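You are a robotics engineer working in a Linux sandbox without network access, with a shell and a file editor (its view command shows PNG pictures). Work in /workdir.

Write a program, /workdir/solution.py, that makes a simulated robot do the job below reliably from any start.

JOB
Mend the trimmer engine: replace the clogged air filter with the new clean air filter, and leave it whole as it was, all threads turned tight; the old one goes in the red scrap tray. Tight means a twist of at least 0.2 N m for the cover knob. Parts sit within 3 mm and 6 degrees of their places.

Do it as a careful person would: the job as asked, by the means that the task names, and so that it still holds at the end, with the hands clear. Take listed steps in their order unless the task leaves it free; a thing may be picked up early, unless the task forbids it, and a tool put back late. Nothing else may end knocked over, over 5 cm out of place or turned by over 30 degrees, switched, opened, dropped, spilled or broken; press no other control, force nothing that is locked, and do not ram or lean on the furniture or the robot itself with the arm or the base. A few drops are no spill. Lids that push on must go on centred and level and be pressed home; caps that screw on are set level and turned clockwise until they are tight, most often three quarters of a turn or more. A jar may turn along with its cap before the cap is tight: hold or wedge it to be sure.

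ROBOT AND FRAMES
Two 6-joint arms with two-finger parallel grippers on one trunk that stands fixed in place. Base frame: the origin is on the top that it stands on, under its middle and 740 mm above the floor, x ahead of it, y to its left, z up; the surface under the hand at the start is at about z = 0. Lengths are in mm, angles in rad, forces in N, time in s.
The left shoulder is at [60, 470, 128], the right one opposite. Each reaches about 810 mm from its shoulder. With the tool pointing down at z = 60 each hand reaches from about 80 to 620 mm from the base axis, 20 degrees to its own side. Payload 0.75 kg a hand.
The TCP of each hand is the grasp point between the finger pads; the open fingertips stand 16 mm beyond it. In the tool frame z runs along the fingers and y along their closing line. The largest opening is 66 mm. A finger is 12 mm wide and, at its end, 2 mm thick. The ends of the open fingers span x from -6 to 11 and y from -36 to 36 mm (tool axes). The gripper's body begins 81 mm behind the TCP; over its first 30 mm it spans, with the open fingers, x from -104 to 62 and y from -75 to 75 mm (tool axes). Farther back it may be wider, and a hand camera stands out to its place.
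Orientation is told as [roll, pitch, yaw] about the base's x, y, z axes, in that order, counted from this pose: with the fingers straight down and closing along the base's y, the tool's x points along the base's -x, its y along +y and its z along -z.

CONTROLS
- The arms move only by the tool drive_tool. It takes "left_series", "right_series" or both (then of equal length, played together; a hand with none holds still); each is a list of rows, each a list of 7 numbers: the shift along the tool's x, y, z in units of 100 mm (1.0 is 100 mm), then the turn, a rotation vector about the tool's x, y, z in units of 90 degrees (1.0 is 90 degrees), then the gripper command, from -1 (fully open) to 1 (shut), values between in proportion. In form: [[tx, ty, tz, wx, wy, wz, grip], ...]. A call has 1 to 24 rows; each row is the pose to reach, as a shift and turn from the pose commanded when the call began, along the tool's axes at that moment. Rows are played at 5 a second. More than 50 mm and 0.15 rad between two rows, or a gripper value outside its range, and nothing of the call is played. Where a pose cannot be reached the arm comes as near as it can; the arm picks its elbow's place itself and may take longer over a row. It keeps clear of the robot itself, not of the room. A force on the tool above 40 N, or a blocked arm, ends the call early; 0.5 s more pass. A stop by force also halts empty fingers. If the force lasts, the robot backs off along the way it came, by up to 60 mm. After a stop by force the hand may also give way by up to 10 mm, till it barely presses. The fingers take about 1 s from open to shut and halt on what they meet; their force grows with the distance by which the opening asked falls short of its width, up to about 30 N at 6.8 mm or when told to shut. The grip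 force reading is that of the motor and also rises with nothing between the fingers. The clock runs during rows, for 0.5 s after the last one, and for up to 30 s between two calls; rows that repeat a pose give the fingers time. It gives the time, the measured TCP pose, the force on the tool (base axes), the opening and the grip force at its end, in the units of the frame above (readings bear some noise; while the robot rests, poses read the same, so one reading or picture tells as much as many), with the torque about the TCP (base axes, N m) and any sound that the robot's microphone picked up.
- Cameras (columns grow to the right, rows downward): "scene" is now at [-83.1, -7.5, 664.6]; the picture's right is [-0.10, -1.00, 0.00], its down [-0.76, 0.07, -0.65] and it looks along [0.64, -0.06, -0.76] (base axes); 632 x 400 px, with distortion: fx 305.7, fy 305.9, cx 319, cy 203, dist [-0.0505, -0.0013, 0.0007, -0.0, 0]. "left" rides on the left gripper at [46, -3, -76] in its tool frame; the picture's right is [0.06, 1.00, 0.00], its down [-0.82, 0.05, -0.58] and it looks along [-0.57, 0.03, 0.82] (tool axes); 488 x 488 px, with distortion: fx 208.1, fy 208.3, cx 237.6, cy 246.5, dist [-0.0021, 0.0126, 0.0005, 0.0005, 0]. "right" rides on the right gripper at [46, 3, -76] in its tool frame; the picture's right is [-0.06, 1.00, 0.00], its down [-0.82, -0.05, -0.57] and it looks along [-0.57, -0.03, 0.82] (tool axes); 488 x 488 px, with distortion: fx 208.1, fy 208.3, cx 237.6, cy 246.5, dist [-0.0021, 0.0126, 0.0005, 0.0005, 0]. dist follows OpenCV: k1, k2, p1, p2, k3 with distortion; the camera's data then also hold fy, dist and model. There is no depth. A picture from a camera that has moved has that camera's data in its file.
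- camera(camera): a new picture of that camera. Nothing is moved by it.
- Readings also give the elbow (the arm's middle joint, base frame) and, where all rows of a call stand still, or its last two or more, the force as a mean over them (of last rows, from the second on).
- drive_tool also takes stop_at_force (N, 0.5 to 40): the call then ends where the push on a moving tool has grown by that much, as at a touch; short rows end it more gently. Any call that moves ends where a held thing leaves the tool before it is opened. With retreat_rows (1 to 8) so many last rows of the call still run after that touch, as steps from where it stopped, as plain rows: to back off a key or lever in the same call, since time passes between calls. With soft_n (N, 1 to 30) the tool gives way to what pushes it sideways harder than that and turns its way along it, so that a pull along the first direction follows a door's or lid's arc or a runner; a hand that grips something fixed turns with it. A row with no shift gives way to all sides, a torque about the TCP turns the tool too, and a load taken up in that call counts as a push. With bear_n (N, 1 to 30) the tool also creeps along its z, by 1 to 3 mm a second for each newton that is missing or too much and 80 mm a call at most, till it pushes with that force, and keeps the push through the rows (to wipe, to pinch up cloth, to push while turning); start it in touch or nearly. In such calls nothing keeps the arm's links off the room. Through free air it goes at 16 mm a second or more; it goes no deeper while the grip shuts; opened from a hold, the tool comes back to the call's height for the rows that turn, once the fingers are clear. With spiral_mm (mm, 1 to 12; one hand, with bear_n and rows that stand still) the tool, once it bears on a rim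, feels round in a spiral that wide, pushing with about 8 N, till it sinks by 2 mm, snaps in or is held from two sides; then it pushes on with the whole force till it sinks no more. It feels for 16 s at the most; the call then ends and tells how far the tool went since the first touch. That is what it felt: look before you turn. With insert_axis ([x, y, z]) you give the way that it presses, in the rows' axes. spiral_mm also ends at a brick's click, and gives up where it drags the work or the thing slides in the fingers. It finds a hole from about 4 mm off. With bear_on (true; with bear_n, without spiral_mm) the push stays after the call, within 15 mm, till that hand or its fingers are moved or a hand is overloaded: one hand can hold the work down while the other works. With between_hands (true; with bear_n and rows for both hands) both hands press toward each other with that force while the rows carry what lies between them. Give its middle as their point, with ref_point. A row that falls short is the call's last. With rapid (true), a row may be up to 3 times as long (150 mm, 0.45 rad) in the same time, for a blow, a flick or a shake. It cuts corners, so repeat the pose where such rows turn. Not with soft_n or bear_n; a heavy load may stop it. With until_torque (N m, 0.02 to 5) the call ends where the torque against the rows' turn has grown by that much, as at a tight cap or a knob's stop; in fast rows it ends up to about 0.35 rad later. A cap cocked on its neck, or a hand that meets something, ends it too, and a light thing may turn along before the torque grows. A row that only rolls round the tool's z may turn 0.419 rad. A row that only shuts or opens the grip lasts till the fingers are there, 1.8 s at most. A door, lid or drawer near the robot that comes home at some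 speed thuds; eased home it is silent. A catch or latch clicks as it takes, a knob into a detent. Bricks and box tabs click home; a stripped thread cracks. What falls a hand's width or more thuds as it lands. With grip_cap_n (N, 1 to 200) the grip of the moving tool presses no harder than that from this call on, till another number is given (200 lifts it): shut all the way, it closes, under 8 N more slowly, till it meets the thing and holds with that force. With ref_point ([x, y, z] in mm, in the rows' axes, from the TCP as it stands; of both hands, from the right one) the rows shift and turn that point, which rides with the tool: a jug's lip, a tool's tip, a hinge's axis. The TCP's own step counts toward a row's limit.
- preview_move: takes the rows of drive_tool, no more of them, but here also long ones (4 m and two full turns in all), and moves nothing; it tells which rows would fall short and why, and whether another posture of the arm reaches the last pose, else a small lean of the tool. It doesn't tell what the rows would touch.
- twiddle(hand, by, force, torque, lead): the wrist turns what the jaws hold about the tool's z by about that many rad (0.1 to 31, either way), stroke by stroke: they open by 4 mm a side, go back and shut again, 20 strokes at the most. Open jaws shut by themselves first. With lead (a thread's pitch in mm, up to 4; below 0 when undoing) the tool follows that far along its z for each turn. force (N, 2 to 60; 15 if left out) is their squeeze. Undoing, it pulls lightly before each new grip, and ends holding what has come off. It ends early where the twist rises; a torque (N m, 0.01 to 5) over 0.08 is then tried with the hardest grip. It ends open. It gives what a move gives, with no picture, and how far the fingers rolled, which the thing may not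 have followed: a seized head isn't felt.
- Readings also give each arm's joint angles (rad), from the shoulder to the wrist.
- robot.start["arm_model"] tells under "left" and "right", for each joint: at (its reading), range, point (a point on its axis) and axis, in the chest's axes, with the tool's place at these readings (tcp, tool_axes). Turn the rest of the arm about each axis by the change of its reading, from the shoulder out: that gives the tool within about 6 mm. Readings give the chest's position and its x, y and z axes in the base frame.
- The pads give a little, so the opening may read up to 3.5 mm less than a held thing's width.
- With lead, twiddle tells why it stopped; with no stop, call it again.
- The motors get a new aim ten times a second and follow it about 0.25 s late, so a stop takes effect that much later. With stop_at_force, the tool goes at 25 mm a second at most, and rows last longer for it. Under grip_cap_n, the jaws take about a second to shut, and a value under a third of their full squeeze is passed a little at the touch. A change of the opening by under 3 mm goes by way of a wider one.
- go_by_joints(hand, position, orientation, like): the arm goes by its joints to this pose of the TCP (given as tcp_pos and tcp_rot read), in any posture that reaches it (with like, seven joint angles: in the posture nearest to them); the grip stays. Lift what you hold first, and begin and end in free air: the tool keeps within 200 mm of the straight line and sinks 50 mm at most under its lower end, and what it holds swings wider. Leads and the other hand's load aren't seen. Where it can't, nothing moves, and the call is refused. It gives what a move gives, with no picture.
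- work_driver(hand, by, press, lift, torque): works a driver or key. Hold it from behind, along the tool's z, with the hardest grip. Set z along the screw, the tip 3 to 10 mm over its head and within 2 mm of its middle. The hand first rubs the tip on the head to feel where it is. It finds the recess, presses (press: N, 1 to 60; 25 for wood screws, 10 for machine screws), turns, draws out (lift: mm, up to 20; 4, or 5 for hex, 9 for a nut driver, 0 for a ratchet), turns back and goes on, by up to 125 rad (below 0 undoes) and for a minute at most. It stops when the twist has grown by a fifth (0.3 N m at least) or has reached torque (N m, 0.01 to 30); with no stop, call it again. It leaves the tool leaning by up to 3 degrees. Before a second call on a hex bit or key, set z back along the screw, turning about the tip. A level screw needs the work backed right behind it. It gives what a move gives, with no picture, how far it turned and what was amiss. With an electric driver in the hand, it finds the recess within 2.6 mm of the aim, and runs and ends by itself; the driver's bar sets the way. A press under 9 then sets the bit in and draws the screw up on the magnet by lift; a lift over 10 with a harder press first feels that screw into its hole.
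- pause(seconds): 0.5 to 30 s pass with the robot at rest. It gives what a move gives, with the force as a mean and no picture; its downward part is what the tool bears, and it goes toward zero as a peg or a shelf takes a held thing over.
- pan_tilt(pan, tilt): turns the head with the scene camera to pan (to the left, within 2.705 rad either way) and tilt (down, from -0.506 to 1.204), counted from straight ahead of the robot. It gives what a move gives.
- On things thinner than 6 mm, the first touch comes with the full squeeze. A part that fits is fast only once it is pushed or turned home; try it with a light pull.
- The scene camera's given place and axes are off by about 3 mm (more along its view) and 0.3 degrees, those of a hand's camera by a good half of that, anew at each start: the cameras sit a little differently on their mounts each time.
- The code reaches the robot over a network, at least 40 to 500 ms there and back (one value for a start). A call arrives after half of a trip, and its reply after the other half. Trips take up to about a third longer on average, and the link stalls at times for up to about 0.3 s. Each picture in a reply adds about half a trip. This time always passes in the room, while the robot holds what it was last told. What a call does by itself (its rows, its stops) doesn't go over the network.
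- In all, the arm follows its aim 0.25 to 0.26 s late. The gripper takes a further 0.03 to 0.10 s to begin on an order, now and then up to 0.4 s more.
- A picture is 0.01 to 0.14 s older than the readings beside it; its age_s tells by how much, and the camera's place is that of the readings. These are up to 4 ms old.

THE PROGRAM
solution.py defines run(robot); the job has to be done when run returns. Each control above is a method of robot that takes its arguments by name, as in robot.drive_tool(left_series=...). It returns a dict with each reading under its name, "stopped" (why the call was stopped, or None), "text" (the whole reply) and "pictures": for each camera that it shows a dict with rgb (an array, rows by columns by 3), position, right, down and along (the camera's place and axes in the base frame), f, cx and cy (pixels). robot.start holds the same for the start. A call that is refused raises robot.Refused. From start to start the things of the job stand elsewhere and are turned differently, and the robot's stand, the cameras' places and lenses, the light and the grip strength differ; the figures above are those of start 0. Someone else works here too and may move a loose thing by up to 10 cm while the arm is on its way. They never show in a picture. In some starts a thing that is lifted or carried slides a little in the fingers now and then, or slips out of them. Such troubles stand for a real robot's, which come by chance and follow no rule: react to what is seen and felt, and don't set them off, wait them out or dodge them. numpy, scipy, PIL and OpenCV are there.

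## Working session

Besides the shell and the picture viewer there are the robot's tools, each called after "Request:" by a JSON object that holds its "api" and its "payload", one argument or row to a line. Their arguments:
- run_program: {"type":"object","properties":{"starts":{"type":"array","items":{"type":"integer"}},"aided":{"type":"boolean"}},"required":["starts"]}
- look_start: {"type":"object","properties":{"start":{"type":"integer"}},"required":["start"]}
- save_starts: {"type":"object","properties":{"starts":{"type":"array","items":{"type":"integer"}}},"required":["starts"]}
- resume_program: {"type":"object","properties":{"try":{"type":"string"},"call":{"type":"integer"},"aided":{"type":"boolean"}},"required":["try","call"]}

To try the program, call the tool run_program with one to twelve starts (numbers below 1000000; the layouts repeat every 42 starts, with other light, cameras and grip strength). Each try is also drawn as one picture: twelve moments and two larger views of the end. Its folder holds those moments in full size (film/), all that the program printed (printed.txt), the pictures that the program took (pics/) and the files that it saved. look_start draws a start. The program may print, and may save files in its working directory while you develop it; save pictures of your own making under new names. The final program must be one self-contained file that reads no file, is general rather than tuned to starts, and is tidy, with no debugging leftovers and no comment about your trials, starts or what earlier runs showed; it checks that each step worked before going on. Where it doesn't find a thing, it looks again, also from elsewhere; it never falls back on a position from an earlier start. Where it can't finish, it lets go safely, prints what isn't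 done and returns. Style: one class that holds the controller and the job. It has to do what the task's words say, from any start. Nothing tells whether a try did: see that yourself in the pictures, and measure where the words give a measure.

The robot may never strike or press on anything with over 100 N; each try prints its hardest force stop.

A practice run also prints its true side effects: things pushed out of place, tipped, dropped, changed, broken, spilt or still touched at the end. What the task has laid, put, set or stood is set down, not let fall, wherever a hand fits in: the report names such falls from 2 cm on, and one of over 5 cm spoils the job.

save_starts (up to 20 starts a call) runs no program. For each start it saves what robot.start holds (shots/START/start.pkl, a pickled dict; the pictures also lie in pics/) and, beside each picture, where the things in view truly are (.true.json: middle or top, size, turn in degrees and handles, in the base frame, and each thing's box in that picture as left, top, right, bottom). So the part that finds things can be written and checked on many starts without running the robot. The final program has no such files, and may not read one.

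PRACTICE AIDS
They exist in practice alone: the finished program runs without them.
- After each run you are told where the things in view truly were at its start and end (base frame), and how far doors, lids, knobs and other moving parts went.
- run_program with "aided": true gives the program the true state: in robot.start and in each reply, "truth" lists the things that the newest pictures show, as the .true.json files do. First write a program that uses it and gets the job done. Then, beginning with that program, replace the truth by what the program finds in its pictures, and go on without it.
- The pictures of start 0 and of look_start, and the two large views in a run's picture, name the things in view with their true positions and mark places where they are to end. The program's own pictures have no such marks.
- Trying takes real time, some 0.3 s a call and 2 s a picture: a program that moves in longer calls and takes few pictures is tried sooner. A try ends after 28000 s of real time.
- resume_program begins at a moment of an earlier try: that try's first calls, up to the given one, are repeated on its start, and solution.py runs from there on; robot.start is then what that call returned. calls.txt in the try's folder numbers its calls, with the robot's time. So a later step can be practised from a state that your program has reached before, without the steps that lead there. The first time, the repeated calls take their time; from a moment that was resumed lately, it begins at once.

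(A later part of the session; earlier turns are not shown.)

```bash
cd /workdir && cat src/b_vision.py
```

```text
# Pictures

Fit = namedtuple("Fit", "frame support count information")


def camera_pose(picture):
    axes = np.array([picture["right"], picture["down"], picture["along"]], float).T
    return pose(Rotation.from_matrix(axes).as_matrix(), picture["position"])


def project(picture, points):
    """The pixels of points that are given in the camera's frame."""
    depth = np.maximum(points[..., 2], 1.0)
    x, y = points[..., 0] / depth, points[..., 1] / depth
    k1, k2, p1, p2, k3 = picture["dist"]
    r2 = np.minimum(x * x + y * y, 3.0)
    gain = 1 + r2 * (k1 + r2 * (k2 + r2 * k3))
    u = x * gain + 2 * p1 * x * y + p2 * (r2 + 2 * x * x)
    v = y * gain + p1 * (r2 + 2 * y * y) + 2 * p2 * x * y
    return np.stack([picture["cx"] + picture["f"] * u, picture["cy"] + picture["fy"] * v], -1)


def shadow(picture, frame, boxes, margin=0.0):
    """A mask of the pixels that boxes cover; frame is their pose in the camera's."""
    mask = np.zeros(picture["rgb"].shape[:2], np.uint8)
    for low, high in boxes:
        corners = carry(frame, lattice(low - margin, high + margin, 60))
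        corners = corners[corners[:, 2] > 10]
        if len(corners) > 2:
            cv2.fillConvexPoly(mask, cv2.convexHull(project(picture, corners).astype(np.int32)), 1)
    return mask


def finger_mask(picture, mount, opening):
    """A mask of what a hand's camera sees of the hand itself."""
    mask = np.zeros(picture["rgb"].shape[:2], np.uint8)
    mask[-26:] = 1
    for side in (-1, 1):
        y = side * (opening / 2 + np.array([-1.5, -2, 20]))
        front, back, beside = project(picture, carry(inverse(mount), np.c_[(10, -3, 10), y, (17, 17, 17)]))
        out = (beside - front) / np.linalg.norm(beside - front)
        down = side * np.array([-out[1], out[0]])
        corners = [front, back, back + 300 * down + 75 * out, back + 300 * down + 400 * out,
                   front + 55 * down + 400 * out]
        cv2.fillPoly(mask, [np.int32(corners)], 1)
    return mask


def burnt(picture):
    """A mask of the patches that are plain white, in which no edge can show."""
    return cv2.erode(np.uint8(picture["rgb"].min(2) > 240), np.ones((7, 7), np.uint8))


def outline(edges, eye):
    """Where edges lie as seen from this eye: their points, their tangents, and which of them show."""
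    points, a, b, radius, kind = edges[:, :3], edges[:, 3:6], edges[:, 6:9], edges[:, 9:10], edges[:, 10]
    tangent = np.cross(a, b)
    view = eye - points
    view -= tangent * np.sum(view * tangent, 1, keepdims=True)
    distance = np.linalg.norm(view, axis=1, keepdims=True)
    view /= distance
    normal = np.cross(tangent, view)
    normal *= np.where(np.sum(normal * (a + b), 1, keepdims=True) < 0, -1, 1)
    sine = np.minimum(radius / distance, 0.9)
    normal = normal * np.sqrt(1 - sine ** 2) + view * sine
    facing_a, facing_b = np.sum(view * a, 1), np.sum(view * b, 1)
    shows = (np.sum(normal * a, 1) >= 0) & (np.sum(normal * b, 1) >= 0)
    shows |= (kind == CREASE) & (np.minimum(facing_a, facing_b) > 0.12)
    return points + radius * normal, tangent, np.where(kind >= MARK, facing_a > 0.1, shows)


def hidden(points, eye, solids):
    """Which points lie behind one of these boxes."""
    way = eye - points
    way = np.where(np.abs(way) < 1e-9, 1e-9, way)
    a, b = (solids[:, None, 0] + 0.05 - points) / way, (solids[:, None, 1] - 0.05 - points) / way
    enter, leave = np.minimum(a, b).max(2), np.maximum(a, b).min(2)
    return ((enter < leave) & (leave > 1e-3) & (enter < 1)).any(0)


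def sight(picture, model, frame, mask=None):
    """The visible edge samples of a shape: their kinds, points, pixels and normals in the picture."""
    eye = inverse(frame)[:3, 3]
    points, tangent, shows = outline(model.edges, eye)
    seen = carry(frame, points)
    pixels = project(picture, seen)
    height, width = picture["rgb"].shape[:2]
    index = np.flatnonzero(shows & (seen[:, 2] > 20) & (pixels > 3).all(1) & (pixels < (width - 4, height - 4)).all(1))
    if mask is not None:
        index = index[mask[pixels[index, 1].astype(int), pixels[index, 0].astype(int)] == 0]
    index = index[~hidden(points[index], eye, model.solids)]
    along = project(picture, carry(frame, points[index] + 0.5 * tangent[index])) - pixels[index]
    length = np.linalg.norm(along, axis=1, keepdims=True) + 1e-9
    keep = length[:, 0] * seen[index, 2] > 0.12 * picture["f"]
    index = index[keep]
    return model.edges[index, 10], points[index], pixels[index], (along[:, ::-1] * (-1, 1) / length)[keep]


def pixel_slopes(picture, frame, points):
    """How the pixels of these points move with each element of a twist of the frame."""
    moves = np.concatenate([np.eye(3)[:, None] + 0 * points, np.cross(np.eye(3)[:, None], points) / 100])
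    slopes = project(picture, carry(frame, points + 0.1 * moves)) - project(picture, carry(frame, points))
    return slopes * np.repeat([10, 1000], 3)[:, None, None]


def steps_across(image, kinds, pixels, normals, reach):
    """Offsets and strengths of the four clearest colour steps, or bright crests, along each normal."""
    span = np.arange(-reach - 1, reach + 1.01, 0.5)
    profile = 0
    for shift in (-1.5, 0, 1.5):
        at = ((pixels + shift * normals[:, ::-1] * (-1, 1))[:, None] + span[:, None] * normals[:, None])
        profile = profile + cv2.remap(image, at.astype(np.float32), None, cv2.INTER_CUBIC,
                                      borderMode=cv2.BORDER_REPLICATE) / 3
    light = np.pad(profile.mean(2), ((0, 0), (2, 2)), "edge")
    crest = 1.5 * np.maximum(light[:, 3:-3] - (light[:, :-6] + light[:, 6:]) / 2, 0)
    signal = np.where(kinds[:, None] == CREST, crest, np.linalg.norm(profile[:, 2:] - profile[:, :-2], axis=2))
    before, here, after = signal[:, :-2], signal[:, 1:-1], signal[:, 2:]
    strongest = cv2.dilate(signal, np.ones((1, 11), np.uint8))[:, 1:-1]
    peaks = np.where((here >= before) & (here > after) & (here > 0.5 * strongest), here, 0)
    offsets = span[2:-2] + 0.25 * (before - after) / np.minimum(before - 2 * here + after, -1e-6)
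    best = np.argsort(-peaks, 1)[:, :4]
    return np.take_along_axis(offsets, best, 1), np.take_along_axis(peaks, best, 1)


def fit_edges(picture, model, prior, spread, mask=None, start=np.zeros(6), widths=(3, 2, 1.3, 0.9, 0.7)):
    """Lays a shape's edges onto the picture.

    prior is its expected pose in the camera's frame and spread the covariance of a twist from
    there. The fit's support is the share of the edge samples that found their edge.
    """
    image, stiffness, twist = picture["rgb"].astype(np.float32), np.linalg.inv(spread), start
    faint = np.minimum(2 + 0.07 * cv2.blur(image, (7, 7)).mean(2), 10)
    for width in widths:
        kinds, points, pixels, normals = sight(picture, model, prior @ nudge(twist), mask)
        if len(points) < 10:
            return Fit(prior, 0.0, 0, np.zeros((6, 6)))
        offsets, strengths = steps_across(image, kinds, pixels, normals, int(2 * width + 2))
        slopes = np.sum(pixel_slopes(picture, prior @ nudge(twist), points) * normals, 2).T
        clear = strengths ** 2 / (strengths ** 2 + faint[tuple(pixels.T[::-1].astype(int))][:, None] ** 2)
        change = np.zeros(6)
        for _ in range(4):
            weights = clear * np.exp(-(offsets - (slopes @ change)[:, None]) ** 2 / (2 * width ** 2))
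            weights /= (weights.sum(1, keepdims=True) + 0.15) * (2 * width) ** 2
            information = slopes.T @ (slopes * weights.sum(1)[:, None])
            change = np.linalg.solve(information + stiffness, slopes.T @ (weights * offsets).sum(1) - stiffness @ twist)
        twist = twist + change
    support = (clear * np.exp(-(offsets - (slopes @ change)[:, None]) ** 2 / 2)).max(1).mean()
    return Fit(prior @ nudge(twist), support, len(points), information)


def grain(picture, blur, mask=None):
    """The run of the edges near each pixel, as a complex number at twice their normal's angle."""
    image = cv2.GaussianBlur(picture["rgb"].astype(np.float32), (0, 0), 0.7)
    gx, gy = cv2.Sobel(image, -1, 1, 0, scale=0.25), cv2.Sobel(image, -1, 0, 1, scale=0.25)
    xx, yy, xy = (gx * gx).sum(2), (gy * gy).sum(2), (gx * gy).sum(2)
    field = np.dstack([xx - yy, 2 * xy]) / (xx + yy + 14.0 ** 2)[..., None]
    if mask is not None:
        field[mask > 0] = 0
    field = cv2.GaussianBlur(field, (0, 0), blur)
    field = field[..., 0] + 1j * field[..., 1]
    field /= np.abs(field) + 1.0 / blur
    field[[0, -1]] = field[:, [0, -1]] = 0
    return field


def agreement(picture, field, model, frame, twists):
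    """How well a shape's edges run with the picture's, for small twists from a pose."""
    _, points, pixels, normals = sight(picture, model, frame)
    if len(points) < 10:
        return np.zeros(len(twists))
    pick = np.linspace(0, len(points) - 1, min(200, len(points))).astype(int)
    slopes = pixel_slopes(picture, frame, points[pick]).reshape(6, -1)
    at = (twists @ slopes + pixels[pick].ravel() + 0.5).astype(np.int32)
    columns, rows = at[:, 0::2].clip(0, field.shape[1] - 1), at[:, 1::2].clip(0, field.shape[0] - 1)
    return (field[rows, columns] @ (normals[pick, 0] - 1j * normals[pick, 1]) ** 2).real / (len(pick) + 10)


def track(picture, model, prior, spread, mask=None):
    """Like fit_edges, for a pose that may be many pixels off."""
    chance, root = np.random.default_rng(0), np.linalg.cholesky(spread)
    draws = 1.3 * chance.normal(size=(3000, 6))
    for blur, scatter in ((5, 0.5), (3, 0.3), (2, 0.15), (1.5, 0)):
        scores = agreement(picture, grain(picture, blur, mask), model, prior, draws @ root.T)
        draws = np.repeat(draws[np.argsort(0.002 * (draws ** 2).sum(1) - scores)[:50]], 40, 0)
        draws += scatter * chance.normal(size=draws.shape)
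    starts = [np.zeros(6), *draws[:1200:400] @ root.T]
    fits = [fit_edges(picture, model, prior, spread, mask, start) for start in starts]
    return max(fits, key=lambda fit: fit.support - 0.002 * strain(prior, fit.frame, spread))


def match(picture, part, prior, spread, mask):
    """Like track, for a part whose lobes or pleats may lie in several ways."""
    rough = twist_of(inverse(prior) @ track(picture, part.shape, prior, spread, mask).frame)
    fits = [fit_edges(picture, guise, prior, spread, mask, rough + np.r_[shift * EY, 0, 0, 0], (1.5, 1, 0.7))
            for guise, shift in part.guises]
    return max(fits, key=lambda fit: fit.support - 0.002 * strain(prior, fit.frame, spread))


def merit_of(fit, few=40):
    """A fit's support, less something where few edges bear it out."""
    return fit.support * fit.count / (fit.count + few)


def strain(prior, frame, spread):
    """The squared distance of a pose from the expected one, in standard deviations."""
    twist = twist_of(inverse(prior) @ frame)
    return twist @ np.linalg.solve(spread, twist)


def scan(picture, camera, model, centre, extent, yaws, mask, keep, stance):
    """The likeliest poses of a shape that stands in a stance, at one of the yaws, within a level rectangle."""
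    field, to_camera, found = grain(picture, 2.0, mask), inverse(camera), []
    counts = np.ceil(np.divide(extent, carry(to_camera, centre)[2].clip(200) / 10)).astype(int)
    tile = np.divide(extent, counts)
    for i, j in product(*[np.arange(1 - count, count, 2) for count in counts]):
        middle = centre + np.r_[tile * (i, j), 0]
        step = 3.5 * carry(to_camera, middle)[2] / picture["f"]
        if step > 0.8:
            shifts = lattice((*-tile, 0), (*tile, 0), step)
            for yaw in yaws:
                frame = upright(*middle, yaw) @ stance
                scores = agreement(picture, field, model, to_camera @ frame, np.c_[shifts @ frame[:3, :3], 0 * shifts])
                found.append((scores.max(), upright(*shifts[np.argmax(scores)]) @ frame))
    chosen = []
    for _, frame in sorted(found, key=lambda item: -item[0]):
        if len(chosen) < keep and all(np.linalg.norm(frame[:3, 3] - other[:3, 3]) > 10 for other in chosen):
            chosen.append(frame)
    return chosen


def spot_fits(picture, camera, model, centre, extent, yaws, mask=None, keep=4, stance=np.eye(4)):
    """The fits of a shape at the likeliest of its standing poses, best first."""
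    axes = twist_map(pose(stance[:3, :3].T))
    spread = axes @ variances(12, 12, 3, 0.006, 0.006, 0.15) @ axes.T
    fits = [fit_edges(picture, model, inverse(camera) @ frame, spread, mask)
            for frame in scan(picture, camera, model, np.array(centre, float), extent, yaws, mask, keep, stance)]
    return sorted(fits, key=lambda fit: -fit.support)


def colours(picture, frame, points, mask=None):
    """The colours at points of a frame that is given in the camera's, and which of them are in sight."""
    seen = carry(frame, points)
    at = project(picture, seen).astype(np.float32).reshape(len(points), -1, 2)
    clear = np.ones(picture["rgb"].shape[:2], np.uint8) if mask is None else 1 - mask
    known = (cv2.remap(clear, at, None, cv2.INTER_NEAREST) > 0).reshape(seen.shape[:-1]) & (seen[..., 2] > 30)
    return cv2.remap(picture["rgb"], at, None, cv2.INTER_LINEAR).reshape(seen.shape).astype(np.float32), known


def tint(picture, frame, half, mask=None):
    """The middling shares of red, green and blue on a level square round a frame's origin, and its brightness."""
    values, known = colours(picture, frame, lattice((-half, -half, 0), (half, half, 0), half / 8), mask)
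    if not known.any():
        return np.ones(3) / 3, 255
    values = values[known] + 3
    return np.median(values / values.sum(1, keepdims=True), 0), np.median(values)


def looks_like(picture, part, frame, mask):
    """Whether the picture has a part's colour where the part would be."""
    shares, brightness = tint(picture, frame @ upright(z=-part.height / 2), part.half[0] / 2, mask)
    from_below = int(frame[:3, 2] @ frame[:3, 3] > 0)
    return np.abs(shares - part.colours[from_below]).max() < 0.115 and brightness < part.glare


def is_holed(picture, frame):
    """Whether there is a dark spot near the middle of a face of the knob."""
    light = cv2.GaussianBlur(colours(picture, frame, lattice((-12, -12, 0), (12, 12, 0), 1))[0].mean(2).reshape(25, 25),
                             (0, 0), 1) + 5
    around = [np.roll(light, (round(6 * np.cos(a)), round(6 * np.sin(a))), (0, 1)) for a in np.arange(8) * np.pi / 4]
    return (light / np.min(around, 0))[6:-6, 6:-6].min() < 0.8


def rests(model, solids):
    """Poses in which a shape may have come to rest on top of the engine's boxes."""
    cells = lattice((-200, -200, 0), (300, 200, 0), 5).reshape(81, 101, 3)[..., :2]
    ground = np.max([np.where(((cells > low[:2] - 3) & (cells < high[:2] + 3)).all(2), high[2] + 1, -SEAT)
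                     for low, high in solids], 0)
    body = np.vstack([lattice(low, high, 6) for low, high in model.solids])
    middle, rotations = (body.min(0) + body.max(0)) / 2, Rotation.random(600, random_state=0).as_matrix()
    rows, columns = np.nonzero(cv2.dilate(np.uint8(ground > -40), np.ones((3, 3))))
    heights = []
    for points in (body - middle) @ rotations.transpose(0, 2, 1):
        i, j = np.round(points[:, 1::-1] / 5).astype(int).T
        heights.append((ground[rows[:, None] + i, columns[:, None] + j] - points[:, 2]).max(1))
    turned, place = np.nonzero(heights < np.min(heights, 0) + 18)
    return poses(rotations[turned], np.c_[cells[rows, columns][place], np.array(heights)[turned, place]]) @ upright(*-middle)


def likeness(picture, field, edges, frames):
    """How well a convex shape's edges run with the picture's, at each of many poses."""
    rotations, origins = np.float32(frames[:, :3, :3]), np.float32(frames[:, None, :3, 3])
    points, a, b = np.split(np.float32(edges[:, :9]), 3, 1)
    eyes = -(origins @ rotations)[:, 0]
    shows = (eyes @ a.T > np.sum(points * a, 1)) | (eyes @ b.T > np.sum(points * b, 1)) & (edges[:, 10] < MARK)
    here, beyond = [project(picture, ends @ rotations.transpose(0, 2, 1) + origins)
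                    for ends in (points, points + np.cross(a, b))]
    at, along = np.int32(here + 0.5).clip(0, np.subtract(field.shape[::-1], 1)), (beyond - here) @ (1, 1j)
    return -np.sum((field[at[..., 1], at[..., 0]] * along.conj() / (along + 1e-6)).real * shows, 1) / (shows.sum(1) + 5)


def perch_of(part, solids, views):
    """The likeliest pose of a part that lies on the engine, and its merit.

    A view is a picture, the engine's pose in its camera, and a mask.
    """
    chance = np.random.default_rng(0)
    edges = np.vstack([part.shape.edges[::2], FAR_FILTER.edges]) if part.shape is FILTER else part.shape.edges
    edges, frames = chance.permutation(edges)[:120], rests(part.shape, solids)[None]
    for blur, keep, scatter in ((4, 1000, 1), (3, 400, 0.7), (2, 200, 0.4), (1.5, 100, 0.25), (1.5, 100, 0)):
        fields = [grain(picture, blur, mask) for picture, _, mask in views]
        scores = np.hstack([sum(likeness(picture, field, edges, engine @ batch) for (picture, engine, _), field in zip(views, fields))
                            for batch in np.array_split(frames.reshape(-1, 4, 4), 100)]).reshape(frames.shape[:2])
        best = np.argsort(-scores.max(0))[:keep]
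        twists = scatter * chance.normal(size=(30 * keep, 6)) * (3, 3, 3, 0.12, 0.12, 0.12)
        frames = frames[scores.argmax(0)[best], best] @ poses(turn(twists[:, 3:]), twists[:, :3]).reshape(30, keep, 4, 4)
    found = []
    for frame in frames[0]:
        if len(found) < 8 and all(np.abs(frame - other).max() > 8 for _, other in found):
            fits = [match(picture, part, engine @ frame, variances(2, 2, 2, 0.05, 0.05, 0.05), mask) for picture, engine, mask in views]
            found.append((np.mean([merit_of(fit, 25) * looks_like(picture, part, fit.frame, mask)
                                   for fit, (picture, _, mask) in zip(fits, views)]), frame))
    print("   perches", *["%.2f@%s" % (merit, frame[:3, 3].round()) for merit, frame in found])  # DBG
    return max(found, key=lambda item: item[0])


def table_end(picture, camera):
    """How far ahead the table meets the wall: the first clear step in brightness that runs all along it."""
    points = np.stack(np.meshgrid(np.arange(520, 900, 3.0), np.arange(-150, 450, 15), [0], indexing="ij"), -1)[:, :, 0]
    light = np.log(colours(picture, inverse(camera), points)[0].mean(2) + 10)
    steps = np.median(np.abs(light[4:] - light[:-4]), 1)
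    return points[3 + np.argmax(steps > 0.6 * steps.max()), 0, 0]


def filter_places(picture, camera, mask):
    """Places that look like the clean filter from afar, a dark dot on a pale block: (score, pose), best first."""
    xs, ys = np.arange(60, 620, 1.5), np.arange(-520, 520, 1.5)
    points = np.stack(np.meshgrid(xs, ys, [24.0], indexing="ij"), -1)[:, :, 0]
    view, known = colours(picture, inverse(camera), points, mask)
    light, colour = cv2.GaussianBlur(np.log(view.mean(2) + 10), (0, 0), 2.3), cv2.GaussianBlur(view, (0, 0), 6)
    around = [np.roll(light, (round(10 * np.cos(a)), round(10 * np.sin(a))), (0, 1)) for a in np.arange(8) * np.pi / 4]
    dot = np.where(known & (np.ptp(colour, axis=2) < 0.33 * (colour.max(2) + 10)), np.sort(around, 0)[1] - light, 0)
    peaks = np.argwhere((dot == cv2.dilate(dot, np.ones((13, 13)))) & (dot > 0.08))
    field, shifts, places = grain(picture, 1.3, mask), lattice((-3, -3, 0), (3, 3, 0), 3), []
    for i, j in peaks[np.argsort(-dot[tuple(peaks.T)])][:80]:
        frames = [inverse(camera) @ upright(xs[i], ys[j], 24, yaw) for yaw in np.arange(16) * np.pi / 16]
        scores = [agreement(picture, field, FAR_FILTER, frame, np.c_[shifts, 0 * shifts]).max() for frame in frames]
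        fit = fit_edges(picture, FAR_FILTER, frames[np.argmax(scores)], variances(3, 3, 2, 0.01, 0.01, 0.1), mask,
                        widths=(1.5, 1, 0.7))
        places.append((max(scores) + fit.support / 2, camera @ fit.frame))
    return sorted(places, key=lambda place: -place[0])
```

```bash
cd /workdir && cat src/c_arm.py
```

```text
# Arms

JOINTS = [0, 1, 3, 4, 5, 6]
DOWN = pose(np.diag([-1.0, 1.0, -1.0]))
WRIST, SPAN, REACH, SWIVEL = 200.0, 605.8, 600.0, 2.7
LEANS = (0.0, 0.2, -0.2, 0.35, -0.35, 0.5, -0.5, 0.65, -0.65, 0.8, -0.8, 1.0, -1.0)
Chain = namedtuple("Chain", "zero points axes tool")


def chain_of(model, chest):
    axes = np.array(model["axis"])[JOINTS]
    tool = pose(Rotation.from_matrix(np.transpose(model["tool_axes"])).as_matrix(), np.add(model["tcp"], chest))
    return Chain(np.array(model["at"])[JOINTS], np.array(model["point"])[JOINTS] + chest,
                 axes / np.linalg.norm(axes, axis=1, keepdims=True), tool)


def forward(chain, angles):
    """The tool's pose at these joint angles, and the twist of each joint in the base frame."""
    frame, points, axes = np.eye(4), [], []
    for point, axis, angle in zip(chain.points, chain.axes, angles - chain.zero):
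        points.append(carry(frame, point))
        axes.append(frame[:3, :3] @ axis)
        rotation = turn(angle * axis)
        frame = frame @ pose(rotation, point - rotation @ point)
    return frame @ chain.tool, np.hstack([np.cross(points, axes), axes]).T


def solve(chain, goal, angles):
    """The joint angles near the given ones that bring the tool to a pose."""
    weights = np.repeat([1.0, 200.0], 3)
    for _ in range(12):
        tool, twists = forward(chain, angles)
        error = weights * twist_of(inverse(tool) @ goal)
        if np.abs(error).max() < 0.01:
            break
        slopes = weights[:, None] * (twist_map(inverse(tool)) @ twists)
        angles = angles + np.linalg.solve(slopes.T @ slopes + 25 * np.eye(6), slopes.T @ error).clip(-0.3, 0.3)
    return angles


def friction(chain, tool):
    """The middle and the half width of the band in which each joint's command may lead it before it moves."""
    reach = np.linalg.norm(tool[:2, 3] - chain.points[1, :2])
    return (np.array([0, 6.9 - 0.03 * reach, -2, 0, 0, 0]) / 1000,
            np.array([2.3, 3 + 0.026 * reach, 10, 4.2, 5, 4.2]) / 1000)


def wrist_of(tools, shoulder):
    return tools[..., :3, 3] - WRIST * tools[..., :3, 2] - shoulder


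def forearm_of(wrist):
    """The direction from the elbow to a wrist that is given from the shoulder."""
    level = np.linalg.norm(wrist[:, :2], axis=1, keepdims=True)
    slope = np.arctan2(wrist[:, 2:], level) - np.arccos(np.minimum(np.hypot(level, wrist[:, 2:]) / SPAN, 1))
    return np.c_[np.cos(slope) * wrist[:, :2] / level, np.sin(slope)]


def swivel_of(tools, shoulder):
    """How far the last joint is turned from the middle of its range."""
    hinge = np.cross(forearm_of(wrist_of(tools, shoulder)), tools[:, :3, 2])
    return np.arctan2(np.sum(hinge * tools[:, :3, 0], 1), np.sum(hinge * tools[:, :3, 1], 1))


def overbent(tools, shoulder):
    """Which tool poses bend the wrist down too far, or too little to steer it."""
    wrist = wrist_of(tools, shoulder)
    forearm, across = forearm_of(wrist), np.cross(EZ, wrist)
    down = np.sum(np.cross(forearm, tools[:, :3, 2]) * across, 1) / np.linalg.norm(across, axis=1)
    return (np.sum(forearm * tools[:, :3, 2], 1) < np.cos(2.1)) | (down < 0.28)


def within_reach(tools, shoulder, lift):
    """Which tool poses the arm reaches, also when they are raised by lift."""
    lifted, out = upright(z=lift) @ tools, tools[:, :2, 3] - shoulder[:2]
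    erect_swivel = wrapped(heading(tools @ DOWN) - np.arctan2(out[:, 1], out[:, 0]))
    return ((np.linalg.norm(wrist_of(lifted, shoulder), axis=1) < REACH) & ~overbent(lifted, shoulder)
            & ~overbent(tools, shoulder) & (np.abs([swivel_of(tools, shoulder), erect_swivel]).max(0) <= SWIVEL))


def raised(tools, height, shoulder):
    """Tool poses lifted by a height, and drawn in toward the shoulder where they are out of reach."""
    tools = upright(z=height) @ tools
    wrist, out = wrist_of(tools, shoulder), tools[..., :2, 3] - shoulder[:2]
    out /= np.linalg.norm(out, axis=-1, keepdims=True)
    ahead = np.sum(wrist[..., :2] * out, -1)
    excess = ahead - np.sqrt(np.maximum(REACH ** 2 - np.sum(wrist ** 2, -1) + ahead ** 2, 0))
    tools[..., :2, 3] -= np.maximum(excess, 0)[..., None] * out
    return tools


def gaps(points, obstacles):
    """For each set of points, its distance from the nearest of the obstacles: (frame, boxes)."""
    nearest = np.full(len(points), np.inf)
    for frame, boxes in obstacles:
        local = carry(inverse(frame), points).astype(np.float32)
        for low, high in boxes.astype(np.float32):
            outside = np.maximum(np.maximum(low - local, local - high), 0)
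            nearest = np.minimum(nearest, np.einsum("ijk,ijk->ij", outside, outside).min(1))
    return np.sqrt(nearest)


def clearance(tools, shoulder, obstacles, body):
    """How far the hand and the forearm keep from the obstacles, and the palm from the table, at each pose."""
    wrist = wrist_of(tools, shoulder)
    forearm = shoulder + wrist[:, None] - np.arange(0, 301, 30)[:, None] * forearm_of(wrist)[:, None]
    hand = body @ tools[:, :3, :3].transpose(0, 2, 1) + tools[:, None, :3, 3]
    over_table = np.where(hand[..., 2].min(1) > -4, hand[:, :len(PALM), 2].min(1), 0)
    return np.min([gaps(hand, obstacles), gaps(forearm, obstacles) - 40, over_table], 0)


def straight(start, goal, step, angle=0.1):
    """Poses along the straight way from start to goal, without start."""
    twist = twist_of(inverse(start) @ goal)
    count = int(max(np.linalg.norm(twist[:3]) / step, np.linalg.norm(twist[3:]) / angle)) + 1
    return [start @ nudge(twist * (i + 1) / count) for i in range(count)]


def route(start, goal, shoulder, cruise, erect):
    """Poses that rise from start to a cruising height, swing round the shoulder and sink to goal.

    With erect, the tool swings without its lean.
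    """
    corners, tools = [], []
    for tool, floor, lean in ((start, 0, 1), (start, cruise, 1 - erect), (goal, cruise, 1 - erect), (goal, 0, 1)):
        (x, y), level = tool[:2, 3] - shoulder[:2], tool @ DOWN
        tilt = lean * twist_of(upright(yaw=-heading(level)) @ level)[3:5]
        bearing = np.arctan2(y, x)
        corners.append(np.r_[bearing, np.hypot(x, y), max(tool[2, 3], floor),
                             bearing + wrapped(heading(level) - bearing), tilt])
    for a, b in zip(corners, corners[1:]):
        length = np.linalg.norm((b - a)[:3] * (max(a[1], b[1]), 1, 1))
        count = int(np.ceil(max(length / 30, np.linalg.norm((b - a)[3:]) / 0.12)))
        for bearing, radius, height, yaw, roll, pitch in np.linspace(a, b, count + 1)[1:]:
            x, y = shoulder[:2] + radius * np.array([np.cos(bearing), np.sin(bearing)])
            tools.append(upright(x, y, height, yaw) @ pose(turn((roll, pitch, 0))) @ DOWN)
    return raised(np.array(tools or [goal]), 0, shoulder)


def grasp(part, lean=0.0, roll=0.0, shift=0.0, pitch=0.0):
    """The tool's pose in a part's frame when it grips the part, which lies pitched about its x axis.

    The tool leans about the line on which the fingers close, rolls across that line, and is shifted along the part.
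    """
    pads = pose(turn(-pitch * EX), (0, shift, part.hold - 12)) @ upright(z=5 * abs(lean) + 0.3 * part.width * abs(roll))
    return pads @ pose(turn(roll * EY) @ turn(lean * EX)) @ upright(z=12, yaw=np.pi / 2) @ DOWN


def holds_on(part, frame, tight):
    """The tool's poses in a part's frame for gripping it from above, across its width or else its height.

    Where it is tight, the hand may lean farther, roll, or grip the part near an end.
    """
    flank = part._replace(half=(part.height / 2, part.half[1]), height=2 * part.half[0], width=part.height, hold=-2)
    faces = [(flank, upright(z=-part.height / 2) @ pose(turn(sign * np.pi / 2 * EY)) @ upright(z=part.half[0]))
             for sign in (1, -1)]
    holds = []
    for yaw, (body, face) in product(np.arange(0, 6.28, min(part.period, np.pi)), [(part, np.eye(4)), *faces]):
        face = upright(yaw=yaw) @ face
        slope, pitch = abs((frame @ face)[2, 0]), pitch_of(frame @ face)
        if slope > 0.75 or body is flank and abs(pitch) > 1.7:
            continue
        ends = {sign * (part.half[1] - 17) * (1.3 if body is flank else 1) for sign in (1, -1)}
        rolls = (0, 0.2, -0.2, 0.35, -0.35) if tight and slope < 0.3 else [0]
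        if abs(pitch) > 0.6:
            styles = product(LEANS, rolls, [end for end in ends if end * np.sin(pitch) > -10], [pitch])
        else:
            styles = product(LEANS[:11 if tight else 7], rolls, {0, *ends} if tight else [0])
        holds += [face @ grasp(body, *style) for style in styles]
    return holds


def girth(part, hold):
    """A part's width between the fingers of a tool that has this pose in its frame."""
    return part.height if abs(hold[2, 1]) > 0.7 else part.width


def stance_of(part, rotation):
    """The pose of a part that is turned by a rotation and stands with its middle over the origin."""
    return pose(rotation, np.abs(rotation[2]) @ (*part.half, part.height / 2) * EZ) @ upright(z=part.height / 2)


def corners_of(part, frame):
    return carry(frame, lattice(*bulk_of(part)[0], 100))


def pitch_of(frame):
    return np.arctan2(frame[2, 1], frame[2, 2])


def middle_of(part, frame):
    return carry(frame, -part.height / 2 * EZ)


def bulk_of(part):
    return np.array([((-part.half[0], -part.half[1], -part.height), (*part.half, 0))], float)
```

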